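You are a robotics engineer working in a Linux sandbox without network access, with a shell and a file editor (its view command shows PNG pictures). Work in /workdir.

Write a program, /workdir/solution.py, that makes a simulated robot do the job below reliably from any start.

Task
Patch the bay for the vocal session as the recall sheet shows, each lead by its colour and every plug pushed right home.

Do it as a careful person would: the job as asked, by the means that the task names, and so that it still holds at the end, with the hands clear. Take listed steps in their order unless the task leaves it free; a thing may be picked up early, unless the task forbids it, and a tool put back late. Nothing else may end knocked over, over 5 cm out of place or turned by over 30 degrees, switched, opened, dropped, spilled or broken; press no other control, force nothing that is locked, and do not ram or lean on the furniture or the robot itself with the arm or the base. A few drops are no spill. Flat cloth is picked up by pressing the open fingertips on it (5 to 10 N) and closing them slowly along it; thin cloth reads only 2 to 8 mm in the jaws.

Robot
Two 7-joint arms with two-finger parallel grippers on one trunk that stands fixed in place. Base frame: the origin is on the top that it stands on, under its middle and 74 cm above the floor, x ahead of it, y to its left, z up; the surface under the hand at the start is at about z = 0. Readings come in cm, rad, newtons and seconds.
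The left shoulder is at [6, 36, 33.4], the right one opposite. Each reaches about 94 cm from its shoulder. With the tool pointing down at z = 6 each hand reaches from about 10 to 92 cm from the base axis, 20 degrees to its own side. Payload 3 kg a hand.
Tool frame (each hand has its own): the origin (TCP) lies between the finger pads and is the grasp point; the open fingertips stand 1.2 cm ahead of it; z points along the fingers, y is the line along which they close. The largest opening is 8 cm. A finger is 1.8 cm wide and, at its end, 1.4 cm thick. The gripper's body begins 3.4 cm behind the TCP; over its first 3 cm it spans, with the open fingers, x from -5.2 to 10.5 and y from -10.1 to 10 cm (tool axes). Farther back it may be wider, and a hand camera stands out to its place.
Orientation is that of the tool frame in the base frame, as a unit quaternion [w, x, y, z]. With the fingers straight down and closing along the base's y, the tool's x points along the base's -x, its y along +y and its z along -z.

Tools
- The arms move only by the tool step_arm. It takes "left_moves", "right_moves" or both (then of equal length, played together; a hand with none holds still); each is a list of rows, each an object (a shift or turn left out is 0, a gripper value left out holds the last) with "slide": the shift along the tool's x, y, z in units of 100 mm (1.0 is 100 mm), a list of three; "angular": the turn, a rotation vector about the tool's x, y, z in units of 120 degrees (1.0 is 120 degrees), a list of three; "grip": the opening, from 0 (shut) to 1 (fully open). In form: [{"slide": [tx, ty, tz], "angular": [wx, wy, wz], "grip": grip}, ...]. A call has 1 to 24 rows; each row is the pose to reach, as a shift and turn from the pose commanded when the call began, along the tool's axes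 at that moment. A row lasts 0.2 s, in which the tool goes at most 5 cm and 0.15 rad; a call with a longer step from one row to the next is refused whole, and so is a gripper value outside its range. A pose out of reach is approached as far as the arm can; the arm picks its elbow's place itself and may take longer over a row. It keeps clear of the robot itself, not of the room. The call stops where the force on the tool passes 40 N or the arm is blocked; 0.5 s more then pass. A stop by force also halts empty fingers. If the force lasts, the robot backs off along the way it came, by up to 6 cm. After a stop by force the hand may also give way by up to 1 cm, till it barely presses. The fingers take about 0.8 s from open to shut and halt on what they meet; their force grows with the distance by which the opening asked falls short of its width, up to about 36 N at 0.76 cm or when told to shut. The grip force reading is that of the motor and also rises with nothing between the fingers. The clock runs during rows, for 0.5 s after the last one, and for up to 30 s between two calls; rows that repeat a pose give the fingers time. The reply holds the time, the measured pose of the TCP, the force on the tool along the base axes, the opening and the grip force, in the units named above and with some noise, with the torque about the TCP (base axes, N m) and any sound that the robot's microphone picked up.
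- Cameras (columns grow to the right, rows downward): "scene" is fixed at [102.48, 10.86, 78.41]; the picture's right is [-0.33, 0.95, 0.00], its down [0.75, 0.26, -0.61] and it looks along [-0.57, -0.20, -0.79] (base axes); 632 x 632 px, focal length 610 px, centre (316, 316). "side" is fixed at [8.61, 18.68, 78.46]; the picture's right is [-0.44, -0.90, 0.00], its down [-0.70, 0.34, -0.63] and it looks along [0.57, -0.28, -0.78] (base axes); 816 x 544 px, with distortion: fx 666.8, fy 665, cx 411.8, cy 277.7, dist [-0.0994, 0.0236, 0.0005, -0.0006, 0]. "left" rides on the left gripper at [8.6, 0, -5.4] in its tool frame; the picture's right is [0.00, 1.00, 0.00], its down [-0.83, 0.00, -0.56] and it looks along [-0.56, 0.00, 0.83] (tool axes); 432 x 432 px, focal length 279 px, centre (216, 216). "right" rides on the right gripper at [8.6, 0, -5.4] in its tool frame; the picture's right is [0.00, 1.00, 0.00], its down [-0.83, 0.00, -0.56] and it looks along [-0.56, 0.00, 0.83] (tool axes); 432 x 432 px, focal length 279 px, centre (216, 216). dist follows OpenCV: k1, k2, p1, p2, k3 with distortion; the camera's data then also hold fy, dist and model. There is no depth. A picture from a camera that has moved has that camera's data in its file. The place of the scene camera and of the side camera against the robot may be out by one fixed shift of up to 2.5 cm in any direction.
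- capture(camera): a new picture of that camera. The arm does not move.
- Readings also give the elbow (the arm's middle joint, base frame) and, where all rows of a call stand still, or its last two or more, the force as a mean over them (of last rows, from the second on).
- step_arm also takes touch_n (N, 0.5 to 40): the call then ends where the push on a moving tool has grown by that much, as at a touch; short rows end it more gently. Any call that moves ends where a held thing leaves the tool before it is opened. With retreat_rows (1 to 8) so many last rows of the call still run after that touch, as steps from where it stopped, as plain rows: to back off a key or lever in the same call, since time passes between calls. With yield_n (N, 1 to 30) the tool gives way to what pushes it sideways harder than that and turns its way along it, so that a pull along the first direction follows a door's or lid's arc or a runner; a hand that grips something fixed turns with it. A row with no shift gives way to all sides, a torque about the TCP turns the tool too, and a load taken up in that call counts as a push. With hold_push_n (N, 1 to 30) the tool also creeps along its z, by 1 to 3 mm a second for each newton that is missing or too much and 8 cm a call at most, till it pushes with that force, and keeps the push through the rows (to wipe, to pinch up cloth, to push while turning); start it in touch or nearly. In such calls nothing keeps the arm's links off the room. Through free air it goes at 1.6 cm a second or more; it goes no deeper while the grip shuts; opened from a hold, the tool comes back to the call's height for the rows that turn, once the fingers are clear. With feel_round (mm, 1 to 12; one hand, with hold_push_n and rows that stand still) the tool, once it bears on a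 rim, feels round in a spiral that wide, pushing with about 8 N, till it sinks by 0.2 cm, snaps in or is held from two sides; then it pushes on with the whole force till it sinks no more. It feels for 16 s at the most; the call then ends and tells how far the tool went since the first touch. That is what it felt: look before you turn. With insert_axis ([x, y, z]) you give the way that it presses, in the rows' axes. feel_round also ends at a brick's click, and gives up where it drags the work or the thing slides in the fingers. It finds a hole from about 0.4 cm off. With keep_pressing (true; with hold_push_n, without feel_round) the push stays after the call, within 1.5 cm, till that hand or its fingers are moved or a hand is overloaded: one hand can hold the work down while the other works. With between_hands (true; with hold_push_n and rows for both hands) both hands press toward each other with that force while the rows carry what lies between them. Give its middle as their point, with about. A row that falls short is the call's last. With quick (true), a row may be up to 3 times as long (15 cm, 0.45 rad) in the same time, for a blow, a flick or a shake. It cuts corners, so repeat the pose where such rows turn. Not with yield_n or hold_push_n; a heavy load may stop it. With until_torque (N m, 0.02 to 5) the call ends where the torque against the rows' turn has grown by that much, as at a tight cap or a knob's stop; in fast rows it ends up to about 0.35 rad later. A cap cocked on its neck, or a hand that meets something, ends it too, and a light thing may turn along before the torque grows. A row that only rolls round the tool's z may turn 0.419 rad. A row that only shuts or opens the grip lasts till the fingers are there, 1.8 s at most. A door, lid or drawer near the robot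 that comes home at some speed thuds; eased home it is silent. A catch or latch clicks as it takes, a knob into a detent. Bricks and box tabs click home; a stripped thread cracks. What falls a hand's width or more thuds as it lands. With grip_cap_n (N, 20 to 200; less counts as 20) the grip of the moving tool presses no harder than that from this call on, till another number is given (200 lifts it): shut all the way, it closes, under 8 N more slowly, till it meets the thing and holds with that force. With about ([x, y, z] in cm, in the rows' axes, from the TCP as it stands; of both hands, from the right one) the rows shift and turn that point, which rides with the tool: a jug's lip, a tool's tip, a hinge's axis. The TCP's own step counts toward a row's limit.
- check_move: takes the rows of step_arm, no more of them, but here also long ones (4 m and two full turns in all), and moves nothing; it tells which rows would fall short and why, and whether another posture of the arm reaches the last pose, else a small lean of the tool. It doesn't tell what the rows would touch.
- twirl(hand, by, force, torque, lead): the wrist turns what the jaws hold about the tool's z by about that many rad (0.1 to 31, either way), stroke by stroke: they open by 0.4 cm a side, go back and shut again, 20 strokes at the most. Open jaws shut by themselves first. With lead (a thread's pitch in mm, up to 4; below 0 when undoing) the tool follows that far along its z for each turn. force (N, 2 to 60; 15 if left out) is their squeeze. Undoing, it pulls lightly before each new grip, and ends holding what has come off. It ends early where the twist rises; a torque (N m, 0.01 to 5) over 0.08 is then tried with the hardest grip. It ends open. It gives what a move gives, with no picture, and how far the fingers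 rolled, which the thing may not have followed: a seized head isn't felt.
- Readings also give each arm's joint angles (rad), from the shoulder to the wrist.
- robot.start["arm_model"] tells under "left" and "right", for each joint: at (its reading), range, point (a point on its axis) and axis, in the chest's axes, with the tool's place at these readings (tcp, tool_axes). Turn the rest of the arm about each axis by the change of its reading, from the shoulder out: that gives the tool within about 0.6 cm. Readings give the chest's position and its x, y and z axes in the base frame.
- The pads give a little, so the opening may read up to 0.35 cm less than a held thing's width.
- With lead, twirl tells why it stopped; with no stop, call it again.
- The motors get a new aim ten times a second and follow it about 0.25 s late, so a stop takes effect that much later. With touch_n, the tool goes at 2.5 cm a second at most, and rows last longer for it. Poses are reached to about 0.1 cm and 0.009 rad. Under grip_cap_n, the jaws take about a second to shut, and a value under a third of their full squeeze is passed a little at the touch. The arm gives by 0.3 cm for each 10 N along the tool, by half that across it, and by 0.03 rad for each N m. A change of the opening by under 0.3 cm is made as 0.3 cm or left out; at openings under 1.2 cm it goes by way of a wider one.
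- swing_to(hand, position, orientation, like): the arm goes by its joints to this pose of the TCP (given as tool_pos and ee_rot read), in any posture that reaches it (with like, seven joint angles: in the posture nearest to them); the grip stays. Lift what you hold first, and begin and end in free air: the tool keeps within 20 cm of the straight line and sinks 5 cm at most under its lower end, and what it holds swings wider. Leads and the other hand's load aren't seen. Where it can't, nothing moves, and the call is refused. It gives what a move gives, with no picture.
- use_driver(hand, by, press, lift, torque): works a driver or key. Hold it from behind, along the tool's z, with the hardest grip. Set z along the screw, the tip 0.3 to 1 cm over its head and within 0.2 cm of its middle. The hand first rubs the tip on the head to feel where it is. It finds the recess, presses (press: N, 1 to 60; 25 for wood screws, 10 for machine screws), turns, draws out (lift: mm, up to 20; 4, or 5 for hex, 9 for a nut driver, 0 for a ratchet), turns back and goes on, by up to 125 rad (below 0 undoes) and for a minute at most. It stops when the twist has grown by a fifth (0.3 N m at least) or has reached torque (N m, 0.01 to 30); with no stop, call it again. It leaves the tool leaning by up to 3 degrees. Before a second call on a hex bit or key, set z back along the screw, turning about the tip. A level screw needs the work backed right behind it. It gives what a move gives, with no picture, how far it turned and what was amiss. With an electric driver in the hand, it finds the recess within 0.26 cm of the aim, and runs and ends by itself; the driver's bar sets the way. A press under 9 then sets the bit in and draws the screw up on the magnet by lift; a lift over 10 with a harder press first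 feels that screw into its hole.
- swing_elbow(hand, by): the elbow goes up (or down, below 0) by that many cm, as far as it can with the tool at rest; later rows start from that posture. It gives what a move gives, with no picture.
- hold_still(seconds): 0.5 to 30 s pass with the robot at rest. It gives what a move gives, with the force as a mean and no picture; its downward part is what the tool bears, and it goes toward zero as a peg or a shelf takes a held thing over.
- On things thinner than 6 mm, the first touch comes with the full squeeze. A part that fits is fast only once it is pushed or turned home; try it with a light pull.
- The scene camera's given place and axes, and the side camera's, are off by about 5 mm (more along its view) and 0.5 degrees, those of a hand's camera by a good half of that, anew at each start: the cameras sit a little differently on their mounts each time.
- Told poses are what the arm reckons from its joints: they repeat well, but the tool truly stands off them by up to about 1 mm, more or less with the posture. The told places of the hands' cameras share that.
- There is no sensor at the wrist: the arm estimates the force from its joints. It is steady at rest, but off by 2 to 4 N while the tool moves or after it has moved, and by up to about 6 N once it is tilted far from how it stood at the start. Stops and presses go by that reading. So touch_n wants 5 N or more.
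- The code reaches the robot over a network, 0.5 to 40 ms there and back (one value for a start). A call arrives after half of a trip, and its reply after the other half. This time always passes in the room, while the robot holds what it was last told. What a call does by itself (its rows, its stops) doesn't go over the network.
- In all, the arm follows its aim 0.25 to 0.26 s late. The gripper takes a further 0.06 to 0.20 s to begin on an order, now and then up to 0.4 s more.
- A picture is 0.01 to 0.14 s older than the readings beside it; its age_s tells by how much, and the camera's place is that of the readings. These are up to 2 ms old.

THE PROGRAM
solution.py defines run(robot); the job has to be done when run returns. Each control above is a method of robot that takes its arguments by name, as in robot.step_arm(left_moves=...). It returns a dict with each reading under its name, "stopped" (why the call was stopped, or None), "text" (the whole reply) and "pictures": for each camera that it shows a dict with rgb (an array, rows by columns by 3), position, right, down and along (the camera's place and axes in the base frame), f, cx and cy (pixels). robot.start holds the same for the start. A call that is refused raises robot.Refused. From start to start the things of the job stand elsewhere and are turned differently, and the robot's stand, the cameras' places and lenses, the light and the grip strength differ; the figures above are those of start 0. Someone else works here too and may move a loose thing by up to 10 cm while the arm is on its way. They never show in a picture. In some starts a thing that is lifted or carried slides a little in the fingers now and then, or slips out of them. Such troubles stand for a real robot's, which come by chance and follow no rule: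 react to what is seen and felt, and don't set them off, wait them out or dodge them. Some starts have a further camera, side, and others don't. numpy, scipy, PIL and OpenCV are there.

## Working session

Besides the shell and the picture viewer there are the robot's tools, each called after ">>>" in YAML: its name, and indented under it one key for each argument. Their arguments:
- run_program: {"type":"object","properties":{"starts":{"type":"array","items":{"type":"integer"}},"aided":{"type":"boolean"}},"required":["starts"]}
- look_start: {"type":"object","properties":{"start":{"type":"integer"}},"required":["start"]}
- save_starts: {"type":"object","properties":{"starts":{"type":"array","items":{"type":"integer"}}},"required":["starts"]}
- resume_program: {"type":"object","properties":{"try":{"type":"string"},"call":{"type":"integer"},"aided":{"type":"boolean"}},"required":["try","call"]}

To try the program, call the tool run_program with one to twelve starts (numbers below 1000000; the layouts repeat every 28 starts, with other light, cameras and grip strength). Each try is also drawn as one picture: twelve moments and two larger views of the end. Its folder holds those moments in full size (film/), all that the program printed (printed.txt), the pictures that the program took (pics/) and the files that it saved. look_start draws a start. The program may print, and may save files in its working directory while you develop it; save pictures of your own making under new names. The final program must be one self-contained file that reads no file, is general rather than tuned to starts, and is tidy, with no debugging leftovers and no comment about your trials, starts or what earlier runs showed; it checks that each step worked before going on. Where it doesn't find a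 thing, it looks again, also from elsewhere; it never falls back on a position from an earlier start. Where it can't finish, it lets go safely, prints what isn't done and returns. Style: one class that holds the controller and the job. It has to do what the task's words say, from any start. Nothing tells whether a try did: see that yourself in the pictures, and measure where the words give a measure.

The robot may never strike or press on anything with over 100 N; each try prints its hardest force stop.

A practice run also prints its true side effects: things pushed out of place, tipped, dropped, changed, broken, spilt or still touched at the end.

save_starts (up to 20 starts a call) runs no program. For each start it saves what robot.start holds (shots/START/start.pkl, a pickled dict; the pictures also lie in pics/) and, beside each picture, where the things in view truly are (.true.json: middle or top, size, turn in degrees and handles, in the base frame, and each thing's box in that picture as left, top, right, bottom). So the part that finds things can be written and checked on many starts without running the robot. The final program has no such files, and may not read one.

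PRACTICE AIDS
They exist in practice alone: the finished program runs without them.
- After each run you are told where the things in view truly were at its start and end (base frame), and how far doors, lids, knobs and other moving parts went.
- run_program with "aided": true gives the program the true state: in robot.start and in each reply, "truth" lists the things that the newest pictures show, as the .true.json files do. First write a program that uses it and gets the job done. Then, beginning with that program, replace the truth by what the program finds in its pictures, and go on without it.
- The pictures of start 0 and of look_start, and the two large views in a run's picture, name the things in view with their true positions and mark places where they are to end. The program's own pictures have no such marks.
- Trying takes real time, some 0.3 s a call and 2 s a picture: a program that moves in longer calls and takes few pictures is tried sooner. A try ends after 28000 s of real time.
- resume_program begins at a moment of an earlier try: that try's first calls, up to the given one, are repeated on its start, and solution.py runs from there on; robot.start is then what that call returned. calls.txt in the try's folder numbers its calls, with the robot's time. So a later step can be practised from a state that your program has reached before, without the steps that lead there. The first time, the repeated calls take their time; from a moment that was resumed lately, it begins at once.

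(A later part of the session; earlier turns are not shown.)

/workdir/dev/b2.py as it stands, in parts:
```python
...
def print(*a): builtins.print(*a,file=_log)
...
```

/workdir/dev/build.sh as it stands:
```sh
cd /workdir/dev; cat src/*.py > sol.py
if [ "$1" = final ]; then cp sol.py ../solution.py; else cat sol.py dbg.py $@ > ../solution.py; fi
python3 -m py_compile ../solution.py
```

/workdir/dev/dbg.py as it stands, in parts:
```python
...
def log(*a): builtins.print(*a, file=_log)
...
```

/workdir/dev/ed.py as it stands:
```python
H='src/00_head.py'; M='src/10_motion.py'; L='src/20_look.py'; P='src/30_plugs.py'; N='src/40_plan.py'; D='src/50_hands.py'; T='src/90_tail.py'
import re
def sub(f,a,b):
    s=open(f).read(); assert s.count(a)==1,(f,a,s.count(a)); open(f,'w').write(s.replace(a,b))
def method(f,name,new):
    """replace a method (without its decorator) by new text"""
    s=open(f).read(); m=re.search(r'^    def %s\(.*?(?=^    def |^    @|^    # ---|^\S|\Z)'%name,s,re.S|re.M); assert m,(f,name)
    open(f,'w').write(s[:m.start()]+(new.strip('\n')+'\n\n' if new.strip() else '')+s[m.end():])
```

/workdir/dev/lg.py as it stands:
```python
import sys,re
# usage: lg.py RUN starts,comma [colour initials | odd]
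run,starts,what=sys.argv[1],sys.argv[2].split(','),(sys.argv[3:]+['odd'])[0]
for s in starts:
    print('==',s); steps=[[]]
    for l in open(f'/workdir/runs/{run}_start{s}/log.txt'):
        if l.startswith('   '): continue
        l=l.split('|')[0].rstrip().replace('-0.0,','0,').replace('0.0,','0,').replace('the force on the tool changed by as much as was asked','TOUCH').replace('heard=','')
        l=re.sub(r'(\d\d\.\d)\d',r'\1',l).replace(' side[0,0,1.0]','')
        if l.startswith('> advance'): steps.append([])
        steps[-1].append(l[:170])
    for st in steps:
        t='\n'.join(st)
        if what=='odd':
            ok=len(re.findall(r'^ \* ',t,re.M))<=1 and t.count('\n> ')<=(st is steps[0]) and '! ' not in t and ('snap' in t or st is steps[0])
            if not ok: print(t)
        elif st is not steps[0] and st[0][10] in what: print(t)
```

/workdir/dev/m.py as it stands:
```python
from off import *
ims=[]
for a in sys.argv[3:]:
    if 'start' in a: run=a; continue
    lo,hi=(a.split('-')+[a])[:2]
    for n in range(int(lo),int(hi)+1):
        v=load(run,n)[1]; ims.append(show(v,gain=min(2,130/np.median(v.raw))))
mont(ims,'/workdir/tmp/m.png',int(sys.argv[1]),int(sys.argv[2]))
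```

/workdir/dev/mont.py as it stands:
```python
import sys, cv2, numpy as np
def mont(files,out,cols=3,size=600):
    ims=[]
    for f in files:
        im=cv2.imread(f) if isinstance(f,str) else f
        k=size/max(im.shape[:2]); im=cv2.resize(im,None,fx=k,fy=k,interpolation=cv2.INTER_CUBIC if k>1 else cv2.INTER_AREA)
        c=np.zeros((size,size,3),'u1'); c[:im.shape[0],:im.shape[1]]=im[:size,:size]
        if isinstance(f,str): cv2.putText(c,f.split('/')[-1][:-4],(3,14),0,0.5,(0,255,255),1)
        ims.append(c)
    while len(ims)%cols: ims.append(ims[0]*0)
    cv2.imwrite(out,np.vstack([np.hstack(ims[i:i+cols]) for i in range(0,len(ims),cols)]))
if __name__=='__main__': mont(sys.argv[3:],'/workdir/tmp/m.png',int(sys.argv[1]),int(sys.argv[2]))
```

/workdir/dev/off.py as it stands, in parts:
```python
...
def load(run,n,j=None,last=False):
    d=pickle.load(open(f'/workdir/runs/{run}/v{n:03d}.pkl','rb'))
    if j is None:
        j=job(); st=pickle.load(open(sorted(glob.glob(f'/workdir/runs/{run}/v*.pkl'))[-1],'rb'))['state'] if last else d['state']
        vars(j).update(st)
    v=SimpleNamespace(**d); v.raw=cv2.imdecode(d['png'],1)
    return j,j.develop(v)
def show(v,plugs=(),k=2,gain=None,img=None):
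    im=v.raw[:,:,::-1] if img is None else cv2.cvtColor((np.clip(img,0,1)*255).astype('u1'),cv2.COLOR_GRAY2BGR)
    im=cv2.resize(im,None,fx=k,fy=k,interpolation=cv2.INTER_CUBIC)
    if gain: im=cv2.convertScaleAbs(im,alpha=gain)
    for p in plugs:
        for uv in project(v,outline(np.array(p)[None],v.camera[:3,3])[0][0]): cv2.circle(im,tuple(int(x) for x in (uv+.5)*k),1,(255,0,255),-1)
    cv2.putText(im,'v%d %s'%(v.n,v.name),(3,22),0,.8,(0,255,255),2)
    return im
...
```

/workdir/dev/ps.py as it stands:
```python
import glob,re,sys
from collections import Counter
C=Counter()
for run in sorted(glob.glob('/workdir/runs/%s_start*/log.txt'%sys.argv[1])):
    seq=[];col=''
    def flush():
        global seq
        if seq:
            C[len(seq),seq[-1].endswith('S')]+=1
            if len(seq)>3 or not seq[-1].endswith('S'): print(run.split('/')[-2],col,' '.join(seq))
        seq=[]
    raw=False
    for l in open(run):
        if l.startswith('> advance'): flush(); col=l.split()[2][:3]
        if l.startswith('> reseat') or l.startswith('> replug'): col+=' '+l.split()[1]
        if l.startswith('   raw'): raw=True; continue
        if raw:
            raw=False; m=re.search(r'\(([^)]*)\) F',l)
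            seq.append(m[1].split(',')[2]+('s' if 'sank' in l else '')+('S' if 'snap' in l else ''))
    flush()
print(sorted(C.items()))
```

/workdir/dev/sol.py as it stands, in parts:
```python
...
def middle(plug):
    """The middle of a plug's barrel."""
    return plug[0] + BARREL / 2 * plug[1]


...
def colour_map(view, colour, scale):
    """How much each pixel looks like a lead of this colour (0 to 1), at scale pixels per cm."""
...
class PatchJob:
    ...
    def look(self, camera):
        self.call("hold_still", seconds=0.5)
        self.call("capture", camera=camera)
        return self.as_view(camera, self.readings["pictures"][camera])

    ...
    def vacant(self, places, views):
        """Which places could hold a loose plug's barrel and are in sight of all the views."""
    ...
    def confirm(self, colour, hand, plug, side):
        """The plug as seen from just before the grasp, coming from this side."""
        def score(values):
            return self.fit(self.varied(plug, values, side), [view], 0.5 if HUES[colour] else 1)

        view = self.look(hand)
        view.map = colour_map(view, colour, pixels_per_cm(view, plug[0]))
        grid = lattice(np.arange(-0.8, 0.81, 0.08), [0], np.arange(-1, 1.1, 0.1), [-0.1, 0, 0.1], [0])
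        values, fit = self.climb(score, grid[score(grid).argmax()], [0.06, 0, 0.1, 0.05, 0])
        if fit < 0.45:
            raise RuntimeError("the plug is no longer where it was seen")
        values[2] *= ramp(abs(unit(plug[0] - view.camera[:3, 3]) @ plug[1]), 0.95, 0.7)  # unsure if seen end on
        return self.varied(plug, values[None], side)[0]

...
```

View /workdir/tmp/m.png

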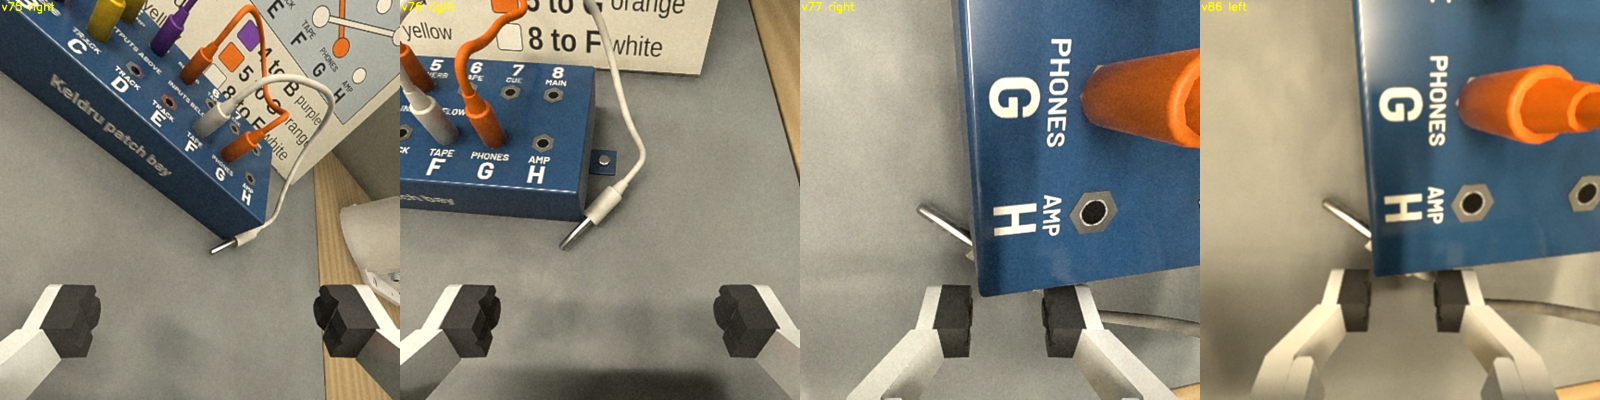

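```bash
cd /workdir/dev; cat > e4.py <<'E'
from ed import *
sub(P,'''        """The plug as seen from just before the grasp, coming from this side."""''','''        """The plug as seen from just before the grasp, coming from this side, unless the bay hides it."""''')
sub(P,'''        view = self.look(hand)
        view.map = colour_map(''','''        view = self.look(hand)
        if not self.vacant(middle(plug)[None], [view])[0]:
            return plug
        view.map = colour_map(''')
E
python3 e4.py && sh build.sh
```

```text
(no output)
```

>>> run_program:
  starts: [107,110,101,93,115,116,119,120,125,127,134,137]
  aided: true

```text
start 107: the program ran to its end; ended at 1019 s after 501 calls; force stops 0; side effects: none; picture: runs/027_start107/film.png
truly, at the start (base frame, cm): green jack lead middle [54.7, 4.7, 0.4]; green jack plug middle [59.0, -4.3, 0.7], turned -166.0 degrees; green jack plug middle [55.2, -5.3, 0.7], turned -166.0 degrees; red jack lead middle [39.3, 7.0, 0.4]; red jack plug middle [41.9, -2.6, 0.7], turned -176.0 degrees; red jack plug middle [37.9, -2.9, 0.7], turned -176.0 degrees; yellow jack lead middle [68.7, -8.2, 1.3]; yellow jack plug middle [74.2, -16.2, 0.7], turned -155.0 degrees; yellow jack plug middle [70.6, -17.9, 0.7], turned -155.0 degrees; purple jack lead middle [29.2, -6.9, 0.4]; purple jack plug middle [30.4, -16.8, 0.7], turned 176.0 degrees; purple jack plug middle [26.4, -16.5, 0.7], turned 176.0 degrees; orange jack lead middle [45.4, 1.5, 0.4]; orange jack plug middle [49.9, -7.4, 0.7], turned -165.0 degrees; orange jack plug middle [46.0, -8.4, 0.7], turned -165.0 degrees; white jack lead middle [70.0, 3.2, 0.4]
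truly, at the end (base frame, cm): green jack lead middle [57.9, -23.3, 13.5]; green jack plug middle [62.9, -23.1, 5.4], turned -117.0 degrees; green jack plug middle [53.6, -18.9, 5.4], turned -1.0 degrees; red jack lead middle [61.2, -20.5, 15.1]; red jack plug middle [62.9, -18.9, 5.4], turned -85.0 degrees; red jack plug middle [59.8, -23.1, 5.4], turned -88.0 degrees; yellow jack lead middle [57.2, -20.4, 15.0]; yellow jack plug middle [56.7, -18.9, 5.4], turned -76.0 degrees; yellow jack plug middle [56.7, -23.1, 5.4], turned -76.0 degrees; purple jack lead middle [57.8, -24.2, 13.6]; purple jack plug middle [53.5, -23.1, 5.4], turned 38.0 degrees; purple jack plug middle [59.7, -18.9, 5.4], turned 4.0 degrees; orange jack lead middle [46.4, -25.4, 9.4]; orange jack plug middle [44.2, -18.9, 5.4], turned 2.0 degrees; orange jack plug middle [50.5, -23.1, 5.4], turned 31.0 degrees; white jack lead middle [45.3, -22.3, 14.8]
Done: the bay is patched as the recall sheet shows.

start 110: the program ran to its end; ended at 1254 s after 603 calls; force stops 0; side effects: none; picture: runs/027_start110/film.png
truly, at the start (base frame, cm): green jack lead middle [54.9, -0.6, 0.4]; green jack plug middle [56.9, -10.4, 0.7], turned 180.0 degrees; green jack plug middle [52.9, -10.4, 0.7], turned -180.0 degrees; red jack lead middle [35.6, 1.7, 0.4]; red jack plug middle [40.9, -6.8, 0.7], turned -160.0 degrees; red jack plug middle [37.1, -8.1, 0.7], turned -160.0 degrees; yellow jack lead middle [74.0, 0.0, 0.4]; yellow jack plug middle [78.1, -9.1, 0.7], turned -167.0 degrees; yellow jack plug middle [74.2, -10.0, 0.7], turned -167.0 degrees; purple jack lead middle [33.3, -7.1, 0.4]; purple jack plug middle [33.3, -17.2, 0.7], turned 150.0 degrees;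 purple jack plug middle [29.8, -15.2, 0.7], turned 150.0 degrees; orange jack lead middle [48.0, 3.3, 0.4]; orange jack plug middle [49.3, -6.6, 0.7], turned 176.0 degrees; orange jack plug middle [45.3, -6.3, 0.7], turned 176.0 degrees; white jack lead middle [65.6, 6.6, 0.4]
truly, at the end (base frame, cm): green jack lead middle [57.2, -23.9, 12.5]; green jack plug middle [62.8, -23.1, 5.4], turned -66.0 degrees; green jack plug middle [53.6, -18.9, 5.4], turned 1.0 degrees; red jack lead middle [60.5, -20.6, 15.1]; red jack plug middle [62.9, -18.9, 5.4], turned -67.0 degrees; red jack plug middle [59.8, -23.1, 5.4], turned -77.0 degrees; yellow jack lead middle [55.6, -21.0, 9.5]; yellow jack plug middle [56.7, -18.9, 5.4], turned -64.0 degrees; yellow jack plug middle [56.7, -23.1, 5.4], turned -81.0 degrees; purple jack lead middle [55.2, -22.4, 9.9]; purple jack plug middle [53.5, -23.1, 5.4], turned 124.0 degrees; purple jack plug middle [59.8, -18.9, 5.4], turned 8.0 degrees; orange jack lead middle [46.3, -25.4, 9.6]; orange jack plug middle [44.2, -18.9, 5.4], turned 1.0 degrees; orange jack plug middle [50.5, -23.1, 5.4], turned 26.0 degrees; white jack lead middle [45.6, -22.7, 14.5]
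Setback: the plug could not be set in as it was held
Done: the bay is patched as the recall sheet shows.

start 101: the program ran to its end; ended at 2376 s after 1122 calls; force stops 0; side effects: pressed on wally- with the arm or base; picture: runs/027_start101/film.png
truly, at the start (base frame, cm): green jack lead middle [58.6, 3.4, 0.4]; green jack plug middle [60.2, -6.5, 0.7], turned 178.0 degrees; green jack plug middle [56.2, -6.3, 0.7], turned 178.0 degrees; red jack lead middle [38.9, 2.5, 0.4]; red jack plug middle [41.7, -7.1, 0.7], turned -175.0 degrees; red jack plug middle [37.7, -7.4, 0.7], turned -175.0 degrees; yellow jack lead middle [73.8, -8.1, 0.4]; yellow jack plug middle [79.9, -16.0, 0.7], turned -154.0 degrees; yellow jack plug middle [76.3, -17.8, 0.7], turned -154.0 degrees; purple jack lead middle [30.9, -5.1, 0.4]; purple jack plug middle [29.5, -15.0, 0.7], turned 160.0 degrees; purple jack plug middle [25.7, -13.7, 0.7], turned 161.0 degrees; orange jack lead middle [45.4, 3.4, 0.4]; orange jack plug middle [50.2, -5.4, 0.7], turned -163.0 degrees; orange jack plug middle [46.4, -6.6, 0.7], turned -163.0 degrees; white jack lead middle [66.2, 5.1, 0.4]
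truly, at the end (base frame, cm): green jack lead middle [57.7, -23.2, 13.6]; green jack plug middle [62.8, -23.1, 5.4], turned -113.0 degrees; green jack plug middle [53.6, -18.9, 5.4], turned -8.0 degrees; red jack lead middle [61.1, -20.4, 15.1]; red jack plug middle [62.8, -18.9, 5.4], turned -84.0 degrees; red jack plug middle [59.8, -23.1, 5.4], turned -90.0 degrees; yellow jack lead middle [54.3, -23.4, 7.6]; yellow jack plug middle [56.7, -18.9, 5.4], turned 11.0 degrees; yellow jack plug middle [56.7, -23.1, 5.4], turned -33.0 degrees; purple jack lead middle [58.0, -24.2, 13.7]; purple jack plug middle [53.5, -23.1, 5.9], turned 55.0 degrees; purple jack plug middle [59.7, -18.9, 5.4], turned -1.0 degrees; orange jack lead middle [46.1, -25.0, 8.2]; orange jack plug middle [44.3, -18.9, 5.4], turned -5.0 degrees; orange jack plug middle [50.4, -23.1, 5.4], turned 26.0 degrees; white jack lead middle [47.7, -23.8, 10.4]
Setback: the plug would not go home
Setback: the plug would not go home
Setback: the plug would not go home
Setback: the plug would not go home
Setback: the plug would not go home
Setback: the plug could not be set in as it was held
Setback: no hand can draw its plug out
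Setback: the plug would not go home
Setback: no hand can draw its plug out
Setback: the plug would not go home
Setback: stopped (right hand): the arm was blocked; the commanded pose is now the measured one
Setback: no hand can draw its plug out
Setback: stopped (right hand): the arm was blocked (forearm on something outside); the commanded pose is now the measured one
Setback: no free way for the arm
Setback: stopped (right hand): the arm was blocked (forearm on something outside); the commanded pose is now the measured one
Setback: no free way for the arm
Not done: these leads are not home: purple

start 93: the program ran to its end; ended at 962 s after 479 calls; force stops 0; side effects: none; picture: runs/027_start93/film.png
truly, at the start (base frame, cm): green jack lead middle [56.7, 2.6, 0.4]; green jack plug middle [57.2, -7.3, 0.7], turned 172.0 degrees; green jack plug middle [53.3, -6.8, 0.7], turned 172.0 degrees; red jack lead middle [37.3, 0.1, 0.4]; red jack plug middle [39.6, -9.5, 0.7], turned -178.0 degrees; red jack plug middle [35.6, -9.8, 0.7], turned -180.0 degrees; yellow jack lead middle [75.7, -9.8, 0.4]; yellow jack plug middle [76.2, -19.8, 0.7], turned 171.0 degrees; yellow jack plug middle [72.2, -19.2, 0.7], turned 171.0 degrees; purple jack lead middle [30.8, -5.5, 0.4]; purple jack plug middle [29.5, -15.5, 0.7], turned 161.0 degrees; purple jack plug middle [25.7, -14.1, 0.7], turned 161.0 degrees; orange jack lead middle [43.5, 2.7, 0.4]; orange jack plug middle [48.7, -5.8, 0.7], turned -160.0 degrees; orange jack plug middle [45.0, -7.2, 0.7], turned -160.0 degrees; white jack lead middle [64.1, 2.4, 0.4]
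truly, at the end (base frame, cm): green jack lead middle [57.6, -23.8, 12.8]; green jack plug middle [62.9, -23.1, 5.4], turned -57.0 degrees; green jack plug middle [53.6, -18.9, 5.4], turned -2.0 degrees; red jack lead middle [61.8, -25.6, 9.3]; red jack plug middle [59.8, -23.1, 5.4], turned -33.0 degrees; red jack plug middle [62.8, -18.9, 5.4], turned -1.0 degrees; yellow jack lead middle [55.3, -21.1, 11.5]; yellow jack plug middle [56.7, -18.9, 5.4], turned -69.0 degrees; yellow jack plug middle [56.7, -23.1, 5.4], turned -78.0 degrees; purple jack lead middle [58.5, -25.0, 12.1]; purple jack plug middle [53.5, -23.1, 5.4], turned 24.0 degrees; purple jack plug middle [59.7, -18.9, 5.4], turned 4.0 degrees; orange jack lead middle [46.5, -25.4, 9.3]; orange jack plug middle [44.2, -18.9, 5.4], turned 3.0 degrees; orange jack plug middle [50.5, -23.1, 5.4], turned 36.0 degrees; white jack lead middle [45.6, -22.6, 14.5]
Done: the bay is patched as the recall sheet shows.

start 115: the program ran to its end; ended at 1362 s after 641 calls; force stops 0; side effects: none; picture: runs/027_start115/film.png
truly, at the start (base frame, cm): green jack lead middle [56.3, -5.8, 0.4]; green jack plug middle [58.1, -15.6, 0.7], turned 179.0 degrees; green jack plug middle [54.1, -15.5, 0.7], turned 179.0 degrees; red jack lead middle [33.5, -15.5, 0.4]; red jack plug middle [32.7, -25.4, 0.7], turned 164.0 degrees; red jack plug middle [28.9, -24.4, 0.7], turned 164.0 degrees; yellow jack lead middle [78.5, -8.1, 0.4]; yellow jack plug middle [75.8, -17.7, 0.7], turned 153.0 degrees; yellow jack plug middle [72.2, -15.9, 0.7], turned 153.0 degrees; purple jack lead middle [32.9, 1.2, 0.4]; purple jack plug middle [31.7, -8.8, 0.7], turned 162.0 degrees; purple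 jack plug middle [27.9, -7.5, 0.7], turned 162.0 degrees; orange jack lead middle [44.6, -4.3, 0.4]; orange jack plug middle [48.1, -13.7, 0.7], turned -171.0 degrees; orange jack plug middle [44.2, -14.3, 0.7], turned -171.0 degrees; white jack lead middle [65.9, -0.7, 0.4]
truly, at the end (base frame, cm): green jack lead middle [57.8, -28.7, 13.0]; green jack plug middle [62.9, -28.1, 5.4], turned -62.0 degrees; green jack plug middle [53.6, -23.9, 5.4], turned 11.0 degrees; red jack lead middle [62.1, -26.5, 9.2]; red jack plug middle [62.8, -23.9, 5.4], turned -85.0 degrees; red jack plug middle [59.7, -28.1, 5.4], turned -72.0 degrees; yellow jack lead middle [56.0, -26.0, 15.2]; yellow jack plug middle [56.7, -23.9, 5.4], turned -66.0 degrees; yellow jack plug middle [56.7, -28.1, 5.4], turned -70.0 degrees; purple jack lead middle [58.4, -29.9, 12.5]; purple jack plug middle [53.5, -28.1, 5.4], turned 25.0 degrees; purple jack plug middle [59.8, -23.9, 5.4], turned 4.0 degrees; orange jack lead middle [45.9, -30.3, 10.5]; orange jack plug middle [44.2, -23.9, 5.4], turned 6.0 degrees; orange jack plug middle [50.4, -28.1, 5.4], turned 2.0 degrees; white jack lead middle [45.4, -27.4, 14.7]
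Setback: the plug would not go home
Done: the bay is patched as the recall sheet shows.

start 116: the program ran to its end; ended at 1073 s after 510 calls; force stops 0; side effects: none; picture: runs/027_start116/film.png
truly, at the start (base frame, cm): green jack lead middle [61.8, -5.1, 0.4]; green jack plug middle [61.0, -15.1, 0.7], turned 164.0 degrees; green jack plug middle [57.2, -14.0, 0.7], turned 164.0 degrees; red jack lead middle [45.5, 1.1, 1.0]; red jack plug middle [38.2, -5.1, 0.7], turned -44.0 degrees; red jack plug middle [36.5, -1.9, 0.8], turned -77.0 degrees; yellow jack lead middle [69.6, -2.5, 0.4]; yellow jack plug middle [76.5, -9.7, 0.7], turned -147.0 degrees; yellow jack plug middle [73.1, -11.8, 0.7], turned -147.0 degrees; purple jack lead middle [25.8, -8.2, 0.4]; purple jack plug middle [29.9, -17.3, 0.7], turned -167.0 degrees; purple jack plug middle [26.0, -18.2, 0.7], turned -167.0 degrees; orange jack lead middle [47.1, -0.2, 0.4]; orange jack plug middle [53.9, -7.6, 0.7], turned -150.0 degrees; orange jack plug middle [50.1, -9.8, 0.7], turned -151.0 degrees; white jack lead middle [78.9, -15.9, 0.4]
truly, at the end (base frame, cm): green jack lead middle [57.8, -28.4, 13.2]; green jack plug middle [62.9, -28.1, 5.4], turned -115.0 degrees; green jack plug middle [53.6, -23.9, 5.4], turned 5.0 degrees; red jack lead middle [61.4, -25.5, 15.1]; red jack plug middle [59.8, -28.1, 5.4], turned 89.0 degrees; red jack plug middle [62.9, -23.9, 5.4], turned 92.0 degrees; yellow jack lead middle [56.1, -25.8, 15.2]; yellow jack plug middle [56.7, -23.9, 5.4], turned -72.0 degrees; yellow jack plug middle [56.7, -28.1, 5.4], turned -77.0 degrees; purple jack lead middle [57.3, -29.4, 13.6]; purple jack plug middle [53.5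, -28.1, 5.4], turned 40.0 degrees; purple jack plug middle [59.8, -23.9, 5.4], turned -7.0 degrees; orange jack lead middle [46.3, -30.4, 10.1]; orange jack plug middle [44.2, -23.9, 5.4], turned 4.0 degrees; orange jack plug middle [50.4, -28.1, 5.4], turned 32.0 degrees; white jack lead middle [45.3, -26.5, 14.9]
Done: the bay is patched as the recall sheet shows.

start 119: the program ran to its end; ended at 1551 s after 753 calls; force stops 0; side effects: none; picture: runs/027_start119/film.png
truly, at the start (base frame, cm): green jack lead middle [57.0, 2.6, 0.4]; green jack plug middle [58.9, -7.2, 0.7], turned 180.0 degrees; green jack plug middle [54.9, -7.2, 0.7], turned 180.0 degrees; red jack lead middle [39.8, 0.4, 0.4]; red jack plug middle [39.9, -9.5, 0.7], turned 169.0 degrees; red jack plug middle [36.0, -8.8, 0.7], turned 169.0 degrees; yellow jack lead middle [71.3, -8.3, 0.4]; yellow jack plug middle [77.3, -16.3, 0.7], turned -155.0 degrees; yellow jack plug middle [73.7, -18.0, 0.7], turned -155.0 degrees; purple jack lead middle [32.5, 5.6, 0.4]; purple jack plug middle [30.8, -4.3, 0.7], turned 159.0 degrees; purple jack plug middle [27.1, -2.8, 0.7], turned 159.0 degrees; orange jack lead middle [47.1, 5.7, 0.4]; orange jack plug middle [50.4, -3.8, 0.7], turned -172.0 degrees; orange jack plug middle [46.4, -4.3, 0.7], turned -172.0 degrees; white jack lead middle [66.5, -0.6, 0.7]
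truly, at the end (base frame, cm): green jack lead middle [57.8, -23.3, 13.4]; green jack plug middle [62.8, -23.1, 5.4], turned -80.0 degrees; green jack plug middle [53.6, -18.9, 5.4], turned 4.0 degrees; red jack lead middle [61.0, -20.6, 15.1]; red jack plug middle [62.8, -18.9, 5.4], turned -77.0 degrees; red jack plug middle [59.8, -23.1, 5.4], turned -79.0 degrees; yellow jack lead middle [53.0, -23.2, 7.8]; yellow jack plug middle [56.7, -18.9, 5.4], turned 9.0 degrees; yellow jack plug middle [56.7, -23.1, 5.4], turned -31.0 degrees; purple jack lead middle [58.1, -24.3, 13.2]; purple jack plug middle [53.5, -23.1, 5.4], turned 73.0 degrees; purple jack plug middle [59.8, -18.9, 5.4], turned 2.0 degrees; orange jack lead middle [46.3, -25.4, 9.7]; orange jack plug middle [44.2, -18.9, 5.4], turned 1.0 degrees; orange jack plug middle [50.5, -23.1, 5.4], turned 28.0 degrees; white jack lead middle [45.0, -21.5, 14.8]
Setback: the plug would not go home
Setback: the plug would not go home
Setback: the plug would not go home
Setback: the plug would not go home
Done: the bay is patched as the recall sheet shows.

start 120: the program ran to its end; ended at 1124 s after 552 calls; force stops 0; side effects: none; picture: runs/027_start120/film.png
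truly, at the start (base frame, cm): green jack lead middle [60.5, -0.2, 0.4]; green jack plug middle [60.5, -10.1, 0.7], turned 168.0 degrees; green jack plug middle [56.6, -9.3, 0.7], turned 169.0 degrees; red jack lead middle [36.4, 0.7, 0.4]; red jack plug middle [39.5, -8.8, 0.7], turned -174.0 degrees; red jack plug middle [35.5, -9.3, 0.7], turned -173.0 degrees; yellow jack lead middle [74.9, -9.2, 0.4]; yellow jack plug middle [78.8, -18.4, 0.7], turned -168.0 degrees; yellow jack plug middle [74.9, -19.3, 0.7], turned -168.0 degrees; purple jack lead middle [27.6, -0.8, 0.4]; purple jack plug middle [29.6, -10.6, 0.7], turned -180.0 degrees; purple jack plug middle [25.6, -10.7, 0.7], turned -180.0 degrees; orange jack lead middle [49.7, 1.8, 0.4]; orange jack plug middle [52.4, -7.8, 0.7], turned -176.0 degrees; orange jack plug middle [48.4, -8.1, 0.7], turned -176.0 degrees; white jack lead middle [66.5, 1.7, 0.4]
truly, at the end (base frame, cm): green jack lead middle [57.9, -23.6, 12.9]; green jack plug middle [62.9, -23.1, 5.4], turned -67.0 degrees; green jack plug middle [53.6, -18.9, 5.4], turned 1.0 degrees; red jack lead middle [62.0, -22.0, 9.4]; red jack plug middle [62.8, -18.9, 5.4], turned -88.0 degrees; red jack plug middle [59.7, -23.1, 5.4], turned -94.0 degrees; yellow jack lead middle [52.7, -23.7, 8.7]; yellow jack plug middle [56.7, -18.9, 5.4], turned -6.0 degrees; yellow jack plug middle [56.6, -23.1, 5.4], turned -37.0 degrees; purple jack lead middle [58.2, -24.8, 12.7]; purple jack plug middle [53.5, -23.1, 5.4], turned 37.0 degrees; purple jack plug middle [59.8, -18.9, 5.4], turned 4.0 degrees; orange jack lead middle [46.1, -25.4, 10.5]; orange jack plug middle [44.2, -18.9, 5.4], turned 1.0 degrees; orange jack plug middle [50.4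, -23.1, 5.4], turned 25.0 degrees; white jack lead middle [45.5, -23.1, 14.4]
Setback: the plug would not go home
Done: the bay is patched as the recall sheet shows.

start 125: the program ran to its end; ended at 1257 s after 603 calls; force stops 0; side effects: none; picture: runs/027_start125/film.png
truly, at the start (base frame, cm): green jack lead middle [63.4, 2.3, 0.6]; green jack plug middle [59.5, -6.5, 0.7], turned 146.0 degrees; green jack plug middle [58.0, -5.8, 0.7], turned 156.0 degrees; red jack lead middle [36.1, 3.8, 0.4]; red jack plug middle [39.8, -5.3, 0.7], turned -169.0 degrees; red jack plug middle [36.9, -6.0, 0.7], turned -164.0 degrees; yellow jack lead middle [83.0, 1.7, 0.4]; yellow jack plug middle [78.9, -7.4, 0.7], turned 144.0 degrees; yellow jack plug middle [75.6, -5.0, 0.7], turned 144.0 degrees; purple jack lead middle [32.5, -6.3, 0.4]; purple jack plug middle [34.2, -16.2, 0.7], turned 179.0 degrees; purple jack plug middle [30.2, -16.0, 0.7], turned 178.0 degrees; orange jack lead middle [44.7, 0.1, 0.4]; orange jack plug middle [48.2, -9.3, 0.7], turned -171.0 degrees; orange jack plug middle [44.3, -9.9, 0.7], turned -171.0 degrees; white jack lead middle [67.6, 0.4, 0.5]
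truly, at the end (base frame, cm): green jack lead middle [57.8, -23.8, 12.9]; green jack plug middle [62.9, -23.1, 5.4], turned -68.0 degrees; green jack plug middle [53.6, -18.9, 5.4], turned 1.0 degrees; red jack lead middle [62.3, -21.6, 9.3]; red jack plug middle [62.8, -18.9, 5.4], turned -77.0 degrees; red jack plug middle [59.8, -23.1, 5.4], turned -80.0 degrees; yellow jack lead middle [59.6, -25.0, 9.6]; yellow jack plug middle [56.6, -23.1, 5.4], turned 35.0 degrees; yellow jack plug middle [56.7, -18.9, 5.4], turned -9.0 degrees; purple jack lead middle [58.2, -24.9, 12.6]; purple jack plug middle [53.5, -23.1, 5.4], turned 34.0 degrees; purple jack plug middle [59.8, -18.9, 5.4], turned 2.0 degrees; orange jack lead middle [46.2, -25.4, 9.7]; orange jack plug middle [44.2, -18.9, 5.4], turned -1.0 degrees; orange jack plug middle [50.5, -23.1, 5.4], turned 28.0 degrees; white jack lead middle [46.4, -23.8, 13.4]
Setback: the plug would not go home
Done: the bay is patched as the recall sheet shows.

start 127: the program ran to its end; ended at 1231 s after 570 calls; force stops 1, the hardest at 40 N; side effects: none; picture: runs/027_start127/film.png
truly, at the start (base frame, cm): green jack lead middle [54.7, 4.4, 0.4]; green jack plug middle [59.3, -4.5, 0.7], turned -164.0 degrees; green jack plug middle [55.4, -5.6, 0.7], turned -164.0 degrees; red jack lead middle [39.4, 1.4, 0.4]; red jack plug middle [41.4, -8.3, 0.7], turned -180.0 degrees; red jack plug middle [37.4, -8.3, 0.7], turned -180.0 degrees; yellow jack lead middle [73.6, -3.2, 0.4]; yellow jack plug middle [78.2, -12.1, 0.7], turned -164.0 degrees; yellow jack plug middle [74.3, -13.2, 0.7], turned -164.0 degrees; purple jack lead middle [26.8, 5.1, 0.4]; purple jack plug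 middle [31.3, -3.8, 0.7], turned -165.0 degrees; purple jack plug middle [27.4, -4.9, 0.7], turned -165.0 degrees; orange jack lead middle [46.8, 4.9, 0.4]; orange jack plug middle [50.3, -4.5, 0.7], turned -171.0 degrees; orange jack plug middle [46.3, -5.1, 0.7], turned -171.0 degrees; white jack lead middle [67.4, 6.6, 0.4]
truly, at the end (base frame, cm): green jack lead middle [58.6, -23.5, 13.9]; green jack plug middle [62.9, -23.1, 5.4], turned -76.0 degrees; green jack plug middle [53.6, -18.9, 5.4], turned 0.0 degrees; red jack lead middle [62.2, -21.8, 9.5]; red jack plug middle [62.8, -18.9, 5.4], turned -89.0 degrees; red jack plug middle [59.7, -23.1, 5.4], turned -90.0 degrees; yellow jack lead middle [57.8, -23.0, 13.4]; yellow jack plug middle [56.6, -18.9, 5.4], turned -71.0 degrees; yellow jack plug middle [56.6, -23.1, 5.4], turned -77.0 degrees; purple jack lead middle [57.7, -23.6, 13.9]; purple jack plug middle [53.5, -23.1, 5.4], turned 43.0 degrees; purple jack plug middle [59.7, -18.9, 5.4], turned 4.0 degrees; orange jack lead middle [46.2, -25.4, 10.1]; orange jack plug middle [44.2, -18.9, 5.4], turned 0.0 degrees; orange jack plug middle [50.4, -23.1, 5.4], turned 26.0 degrees; white jack lead middle [45.6, -22.7, 14.5]
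Setback: the plug would not go home
Done: the bay is patched as the recall sheet shows.

start 134: the program ran to its end; ended at 1056 s after 523 calls; force stops 0; side effects: none; picture: runs/027_start134/film.png
truly, at the start (base frame, cm): green jack lead middle [56.0, 0.5, 0.4]; green jack plug middle [57.7, -9.3, 0.7], turned 178.0 degrees; green jack plug middle [53.7, -9.2, 0.7], turned 178.0 degrees; red jack lead middle [33.9, -10.7, 0.4]; red jack plug middle [32.6, -20.6, 0.7], turned 161.0 degrees; red jack plug middle [28.8, -19.3, 0.7], turned 161.0 degrees; yellow jack lead middle [77.4, 3.6, 0.4]; yellow jack plug middle [79.9, -6.1, 0.7], turned -177.0 degrees; yellow jack plug middle [75.9, -6.3, 0.7], turned -177.0 degrees; purple jack lead middle [34.6, 1.8, 0.4]; purple jack plug middle [31.5, -7.7, 0.7], turned 150.0 degrees; purple jack plug middle [28.0, -5.8, 0.7], turned 150.0 degrees; orange jack lead middle [46.2, 1.4, 0.4]; orange jack plug middle [49.7, -8.0, 0.7], turned -171.0 degrees; orange jack plug middle [45.8, -8.6, 0.7], turned -171.0 degrees; white jack lead middle [68.1, 6.2, 0.4]
truly, at the end (base frame, cm): green jack lead middle [57.7, -23.3, 13.3]; green jack plug middle [62.9, -23.1, 5.4], turned -121.0 degrees; green jack plug middle [53.6, -18.9, 5.4], turned 0.0 degrees; red jack lead middle [61.0, -20.4, 15.1]; red jack plug middle [62.9, -18.9, 5.4], turned -85.0 degrees; red jack plug middle [59.8, -23.1, 5.4], turned -90.0 degrees; yellow jack lead middle [56.2, -20.8, 15.2]; yellow jack plug middle [56.7, -18.9, 5.4], turned -81.0 degrees; yellow jack plug middle [56.7, -23.1, 5.4], turned -83.0 degrees; purple jack lead middle [57.4, -24.2, 13.7]; purple jack plug middle [53.5, -23.1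, 5.4], turned 24.0 degrees; purple jack plug middle [59.8, -18.9, 5.4], turned -4.0 degrees; orange jack lead middle [46.5, -25.4, 9.3]; orange jack plug middle [44.2, -18.9, 5.4], turned 2.0 degrees; orange jack plug middle [50.5, -23.1, 5.4], turned 33.0 degrees; white jack lead middle [45.5, -23.2, 14.4]
Done: the bay is patched as the recall sheet shows.

start 137: the program ran to its end; ended at 1009 s after 499 calls; force stops 0; side effects: none; picture: runs/027_start137/film.png
truly, at the start (base frame, cm): green jack lead middle [56.4, 2.5, 0.4]; green jack plug middle [57.9, -7.3, 0.7], turned 177.0 degrees; green jack plug middle [53.9, -7.1, 0.7], turned 177.0 degrees; red jack lead middle [38.3, 5.3, 0.6]; red jack plug middle [41.2, -4.3, 0.7], turned -175.0 degrees; red jack plug middle [36.5, -4.5, 0.7], turned -180.0 degrees; yellow jack lead middle [76.9, 6.6, 0.4]; yellow jack plug middle [77.3, -3.4, 0.7], turned 171.0 degrees; yellow jack plug middle [73.3, -2.8, 0.7], turned 171.0 degrees; purple jack lead middle [32.1, -0.8, 0.4]; purple jack plug middle [29.6, -10.4, 0.7], turned 153.0 degrees; purple jack plug middle [26.0, -8.8, 0.7], turned 154.0 degrees; orange jack lead middle [47.9, 4.7, 0.4]; orange jack plug middle [49.1, -5.3, 0.7], turned 175.0 degrees; orange jack plug middle [45.1, -4.9, 0.7], turned 175.0 degrees; white jack lead middle [69.7, -5.8, 0.4]
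truly, at the end (base frame, cm): green jack lead middle [57.8, -23.3, 13.5]; green jack plug middle [62.9, -23.1, 5.4], turned -114.0 degrees; green jack plug middle [53.6, -18.9, 5.4], turned 5.0 degrees; red jack lead middle [61.2, -20.5, 15.1]; red jack plug middle [62.9, -18.9, 5.4], turned -84.0 degrees; red jack plug middle [59.8, -23.1, 5.4], turned -86.0 degrees; yellow jack lead middle [56.0, -20.7, 15.2]; yellow jack plug middle [56.7, -18.9, 5.4], turned -68.0 degrees; yellow jack plug middle [56.7, -23.1, 5.4], turned -79.0 degrees; purple jack lead middle [57.7, -24.2, 13.6]; purple jack plug middle [53.5, -23.1, 5.4], turned 25.0 degrees; purple jack plug middle [59.7, -18.9, 5.4], turned 4.0 degrees; orange jack lead middle [46.4, -25.4, 9.5]; orange jack plug middle [44.2, -18.9, 5.4], turned 3.0 degrees; orange jack plug middle [50.4, -23.1, 5.4], turned 31.0 degrees; white jack lead middle [45.7, -24.1, 12.2]
Done: the bay is patched as the recall sheet shows.
```

```bash
cd /workdir/dev; python3 ps.py '027'; python3 lg.py 027 101 p | grep -v look_at | grep -v "sank\|held" | cut -c1-170 | head -70
```

```text
027_start101 pur 8.48s 8.33s 7.77s 7.81s 7.71s 7.79s
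027_start101 pur replug 8.51s 8.42s 7.79s 7.70s 7.72s 7.69s
027_start101 pur replug 8.52s 7.79s 7.74s 7.65s 7.70s 7.71s
027_start101 pur replug 8.49s 7.78s 7.79s 7.72s 7.69s 7.67s
027_start101 pur replug 8.52s 7.80s 7.77s 7.76s 7.64s 7.73s
027_start101 gre 9.93s 10.19s 10.21 10.12 9.75s 10.00 10.14 9.81s 10.06
027_start101 pur reseat 8.05s 8.01s 8.05s 7.97s 7.97s 7.92s
027_start101 pur reseat 8.01s 8.01s 7.96s 8.00s 7.85s 7.93s
027_start110 pur 9.87 10.27 11.76 12.70 13.68 14.60 15.43 16.21 16.23
027_start115 gre 8.56s 7.75s 7.85s 7.76s 7.71s 7.68s
027_start119 pur 8.48s 8.28s 7.91s 7.82s 7.79s 7.72s
027_start119 pur replug 8.68s 7.84s 7.79s 7.71s 7.69s 7.79s
027_start119 pur replug 8.57s 7.76s 7.75s 7.73s 7.63s 7.70s
027_start119 pur replug 9.75 8.85 6.69s 6.66s 6.54s 6.66s 6.69s
027_start120 gre 9.35s 8.50s 7.97s 7.79s 7.81s 7.76s
027_start125 gre 8.40s 7.67s 7.76s 7.70s 7.70s 7.71s
027_start127 pur 9.41 10.06 9.94 9.71 9.45 8.87s 7.77s 7.14sS
027_start127 gre 9.00s 7.86s 7.84s 7.71s 7.65s 7.76s
[((2, True), 115), ((3, True), 27), ((6, False), 14), ((7, False), 1), ((8, True), 1), ((9, False), 2)]
== 101
> advance purple #179 v33
< find ([[29.3,-15.4,0.69],[0.32,0.95,0.0]],[[25.6,-14.0,0.69],[0.32,0.95,0.0]]) TRUE 29.5,-15.0,0.7/90 25.7,-13.7,0.7/90
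< reach G(l s44 c10/0 at[25.6,-14.1,0.7]) (1, 1)
< carry S(h0 c4)
< insert True
> advance purple #214 v38
< find ([[55.8,-13.0,2.33],[-0.31,-0.6,0.74]]) TRUE 55.8,-13.2,2.6/43 59.7,-18.9,5.4/0
< reach G(l s44 c6/0 at[55.9,-13.0,2.3] side[-0.2,0.8,0.6]) (0, 3)
< carry S(h30 c4)
!  insert failed: the plug would not go home
> recover  #258 v43
< inspect v49 2:0.00 3:0.00 4:0.30 A:0.00 B:0.00 C:0.00 TRUE off: p0.5
> advance purple #286 v50
> replug purple #286 v50
< reach G(l s44 c9/0 at[53.6,-23.1,5.5] side[-0.6,0.8,0.0]) (0, 3)
< carry S(h30 c4)
!  insert failed: the plug would not go home
> recover  #321 v52
< inspect v58 2:0.00 3:0.00 4:0.30 A:0.00 B:0.00 C:0.00 TRUE off: p0.5
> advance purple #349 v59
> replug purple #349 v59
< reach G(l s44 c10/0 at[53.6,-23.1,5.5] side[-0.6,0.8,0.0]) (0, 3)
< carry S(h30 c4)
!  insert failed: the plug would not go home
> recover  #384 v61
< inspect v67 2:0.00 3:0.00 4:0.30 A:0.00 B:0.00 C:0.00 TRUE off: p0.4
> advance purple #412 v68
> replug purple #412 v68
< reach G(l s44 c9/2 at[53.6,-23.1,5.5] side[-0.5,0.9,0.0]) (0, 3)
< carry S(h30 c4)
!  insert failed: the plug would not go home
> recover  #447 v70
< inspect v76 2:0.00 3:0.00 4:0.30 A:0.00 B:0.00 C:0.00 TRUE off: p0.4
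> advance purple #475 v77
> replug purple #475 v77
< reach G(l s44 c11/2 at[53.6,-23.1,5.5] side[-0.5,0.9,0.0]) (0, 3)
< carry S(h30 c4)
!  insert failed: the plug would not go home
> recover  #510 v79
< inspect v85 2:0.00 3:0.00 4:0.30 A:0.00 B:0.00 C:0.00 TRUE off: p0.4
> advance purple #850 v138
> replug purple #850 v138
!  replug failed: no hand can draw its plug out
> recover  #850 v138
< inspect v144 1:0.00 2:0.00 3:0.00 4:0.30 5:0.00 8:0.00 A:0.00 B:0.00 C:0.00 D:0.00 F:0.00 G:0.00 TRUE off: p0.5
> advance purple #877 v145
> reseat purple #877 v145
< reach G(r s28 c20/7 at[53.6,-23.1,5.5] side[-1.0,-0.3,0.0])
!  reseat failed: the plug would not go home
> recover  #903 v145
< inspect v151 1:0.00 2:0.00 3:0.00 4:0.30 5:0.00 8:0.00 A:0.00 B:0.00 C:0.00 D:0.00 F:0.00 G:0.00 TRUE off: p0.5
> advance purple #930 v152
> replug purple #930 v152
!  replug failed: no hand can draw its plug out
> recover  #930 v152
< inspect v158 1:0.00 2:0.00 3:0.00 4:0.30 5:0.00 8:0.00 A:0.00 B:0.00 C:0.00 D:0.00 F:0.00 G:0.00 TRUE off: p0.5
> advance purple #956 v159
> reseat purple #956 v159
< reach G(r s28 c16/11 at[53.6,-23.1,5.5] side[-0.9,-0.4,0.0])
 * #960 st r (51.7,-23.9,11.0) F15 w2.54
 * #961 st r (51.6,-23.8,10.9) F12 w1.86
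!  reseat failed: the plug would not go home
> recover  #982 v159
 * #985 st r (49.6,-25.0,21.8) F2 w2.01 the arm was blocked
> unhook  #985 v159
 * #988 st r (46.7,-26.3,20.9) F2 w3.01 the arm was blocked
 * #991 st r (43.7,-27.6,20.2) F2 w3.01 the arm was blocked
 * #994 st r (44.5,-30.3,19.0) F2 w3.01 the arm was blocked
 * #997 st r (42.5,-28.0,20.3) F2 w3.01 the arm was blocked
```

```bash
cd /workdir/dev; python3 m.py 4 400 027_start101 38 39 41 42 46 47 50 51 && cp ../tmp/m.png ../tmp/a.png; for s in 115 120 125 127; do grep -B40 "insert failed" ../runs/027_start$s/log.txt | grep -E "held|carry" | tail -3 | cut -c1-40 | tr '\n' ' '; echo; done
```

```text
   raw stopped in row 4 (right hand): it    raw stopped in row 4 (right hand): it    raw stopped in row 4 (right hand): it 
   raw stopped in row 4 (right hand): it    raw stopped in row 4 (right hand): it    raw stopped in row 4 (right hand): it 
   raw stopped in row 4 (right hand): it    raw stopped in row 4 (right hand): it    raw stopped in row 4 (right hand): it 
   raw stopped in row 4 (right hand): it    raw stopped in row 4 (right hand): it    raw stopped in row 4 (right hand): it 
```

View /workdir/tmp/a.png

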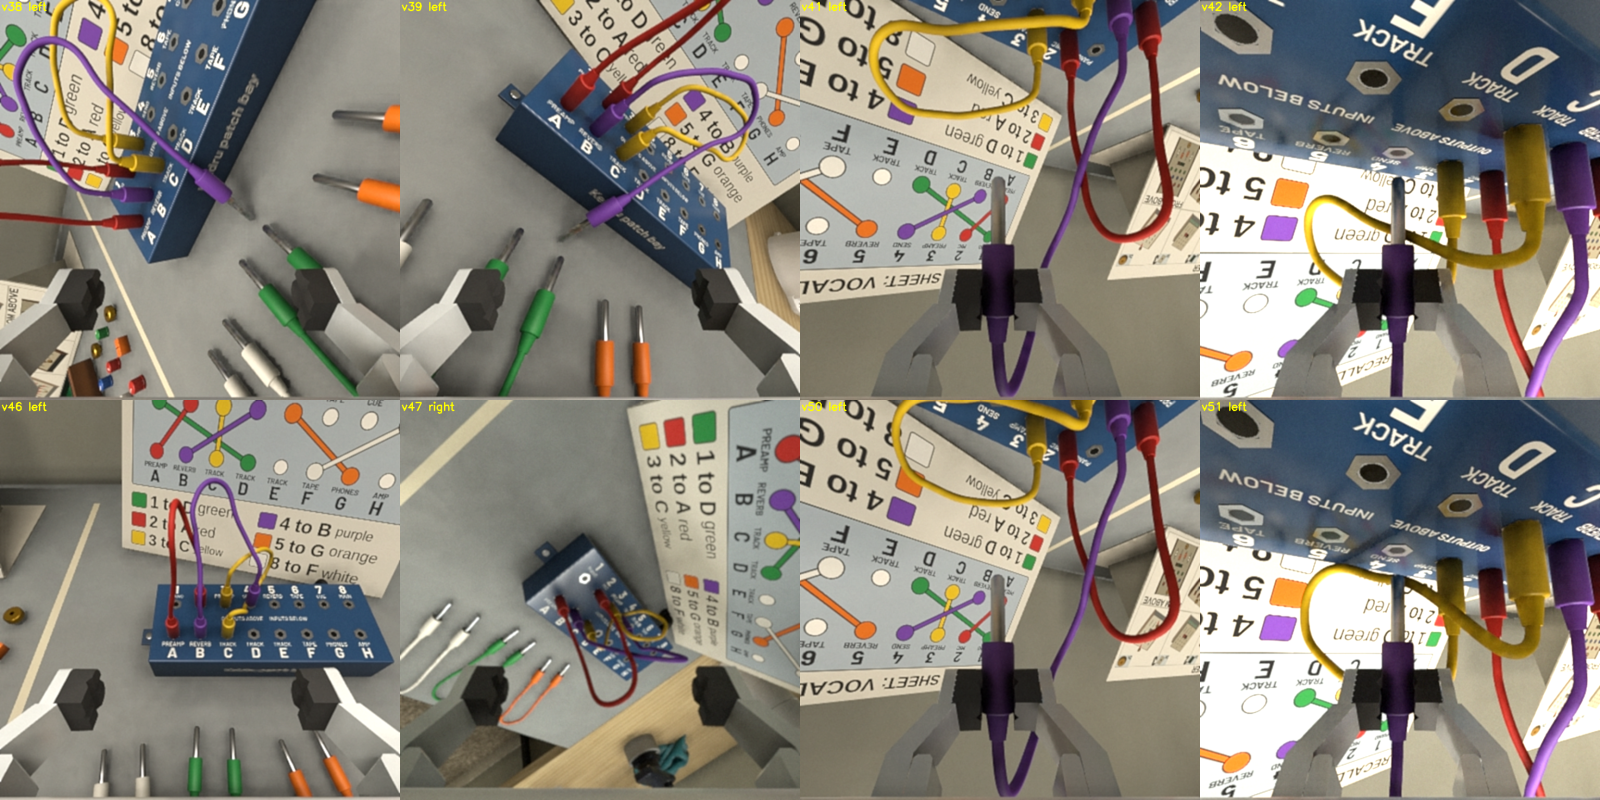

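```bash
cd /workdir/dev; cat > jm.py <<'E'
from off import *
import re
ims=[]
for s in sys.argv[2].split(','):
    run=f'{sys.argv[1]}_start{s}'; H=[]
    for l in open(f'/workdir/runs/{run}/log.txt'):
        if l.startswith('> advance'): H=[int(l.split()[-1][1:])]
        m=re.match(r'< held v(\d+)',l)
        if m: H.append(int(m[1]))
        if l.startswith('< carry'): c=l.strip()
        if 'failed' in l:
            print(run,H,c,l.strip())
            for n in (H[0],H[0]+1,H[-2],H[-1]) if len(H)<6 else (H[0],H[1],H[2],H[4]):
                v=load(run,n)[1]; ims.append(show(v,gain=min(1.6,150/np.median(v.raw))))
            break
mont(ims,'/workdir/tmp/m.png',4,380)
E
python3 jm.py 027 115,120,127,110
```

```text
027_start115 [87, 90, 91] < carry S(h-70 c6) !  insert failed: the plug would not go home
027_start120 [69, 72, 73, 74, 75] < carry S(h-80 c2) !  insert failed: the plug would not go home
027_start127 [75, 78, 79, 80] < carry S(h-90 c1) !  insert failed: the plug would not go home
027_start110 [41, 44, 45, 46, 47, 48, 49, 50, 51, 52, 53, 54, 55] < carry S(h40 c2) !  advance failed: the plug could not be set in as it was held
```

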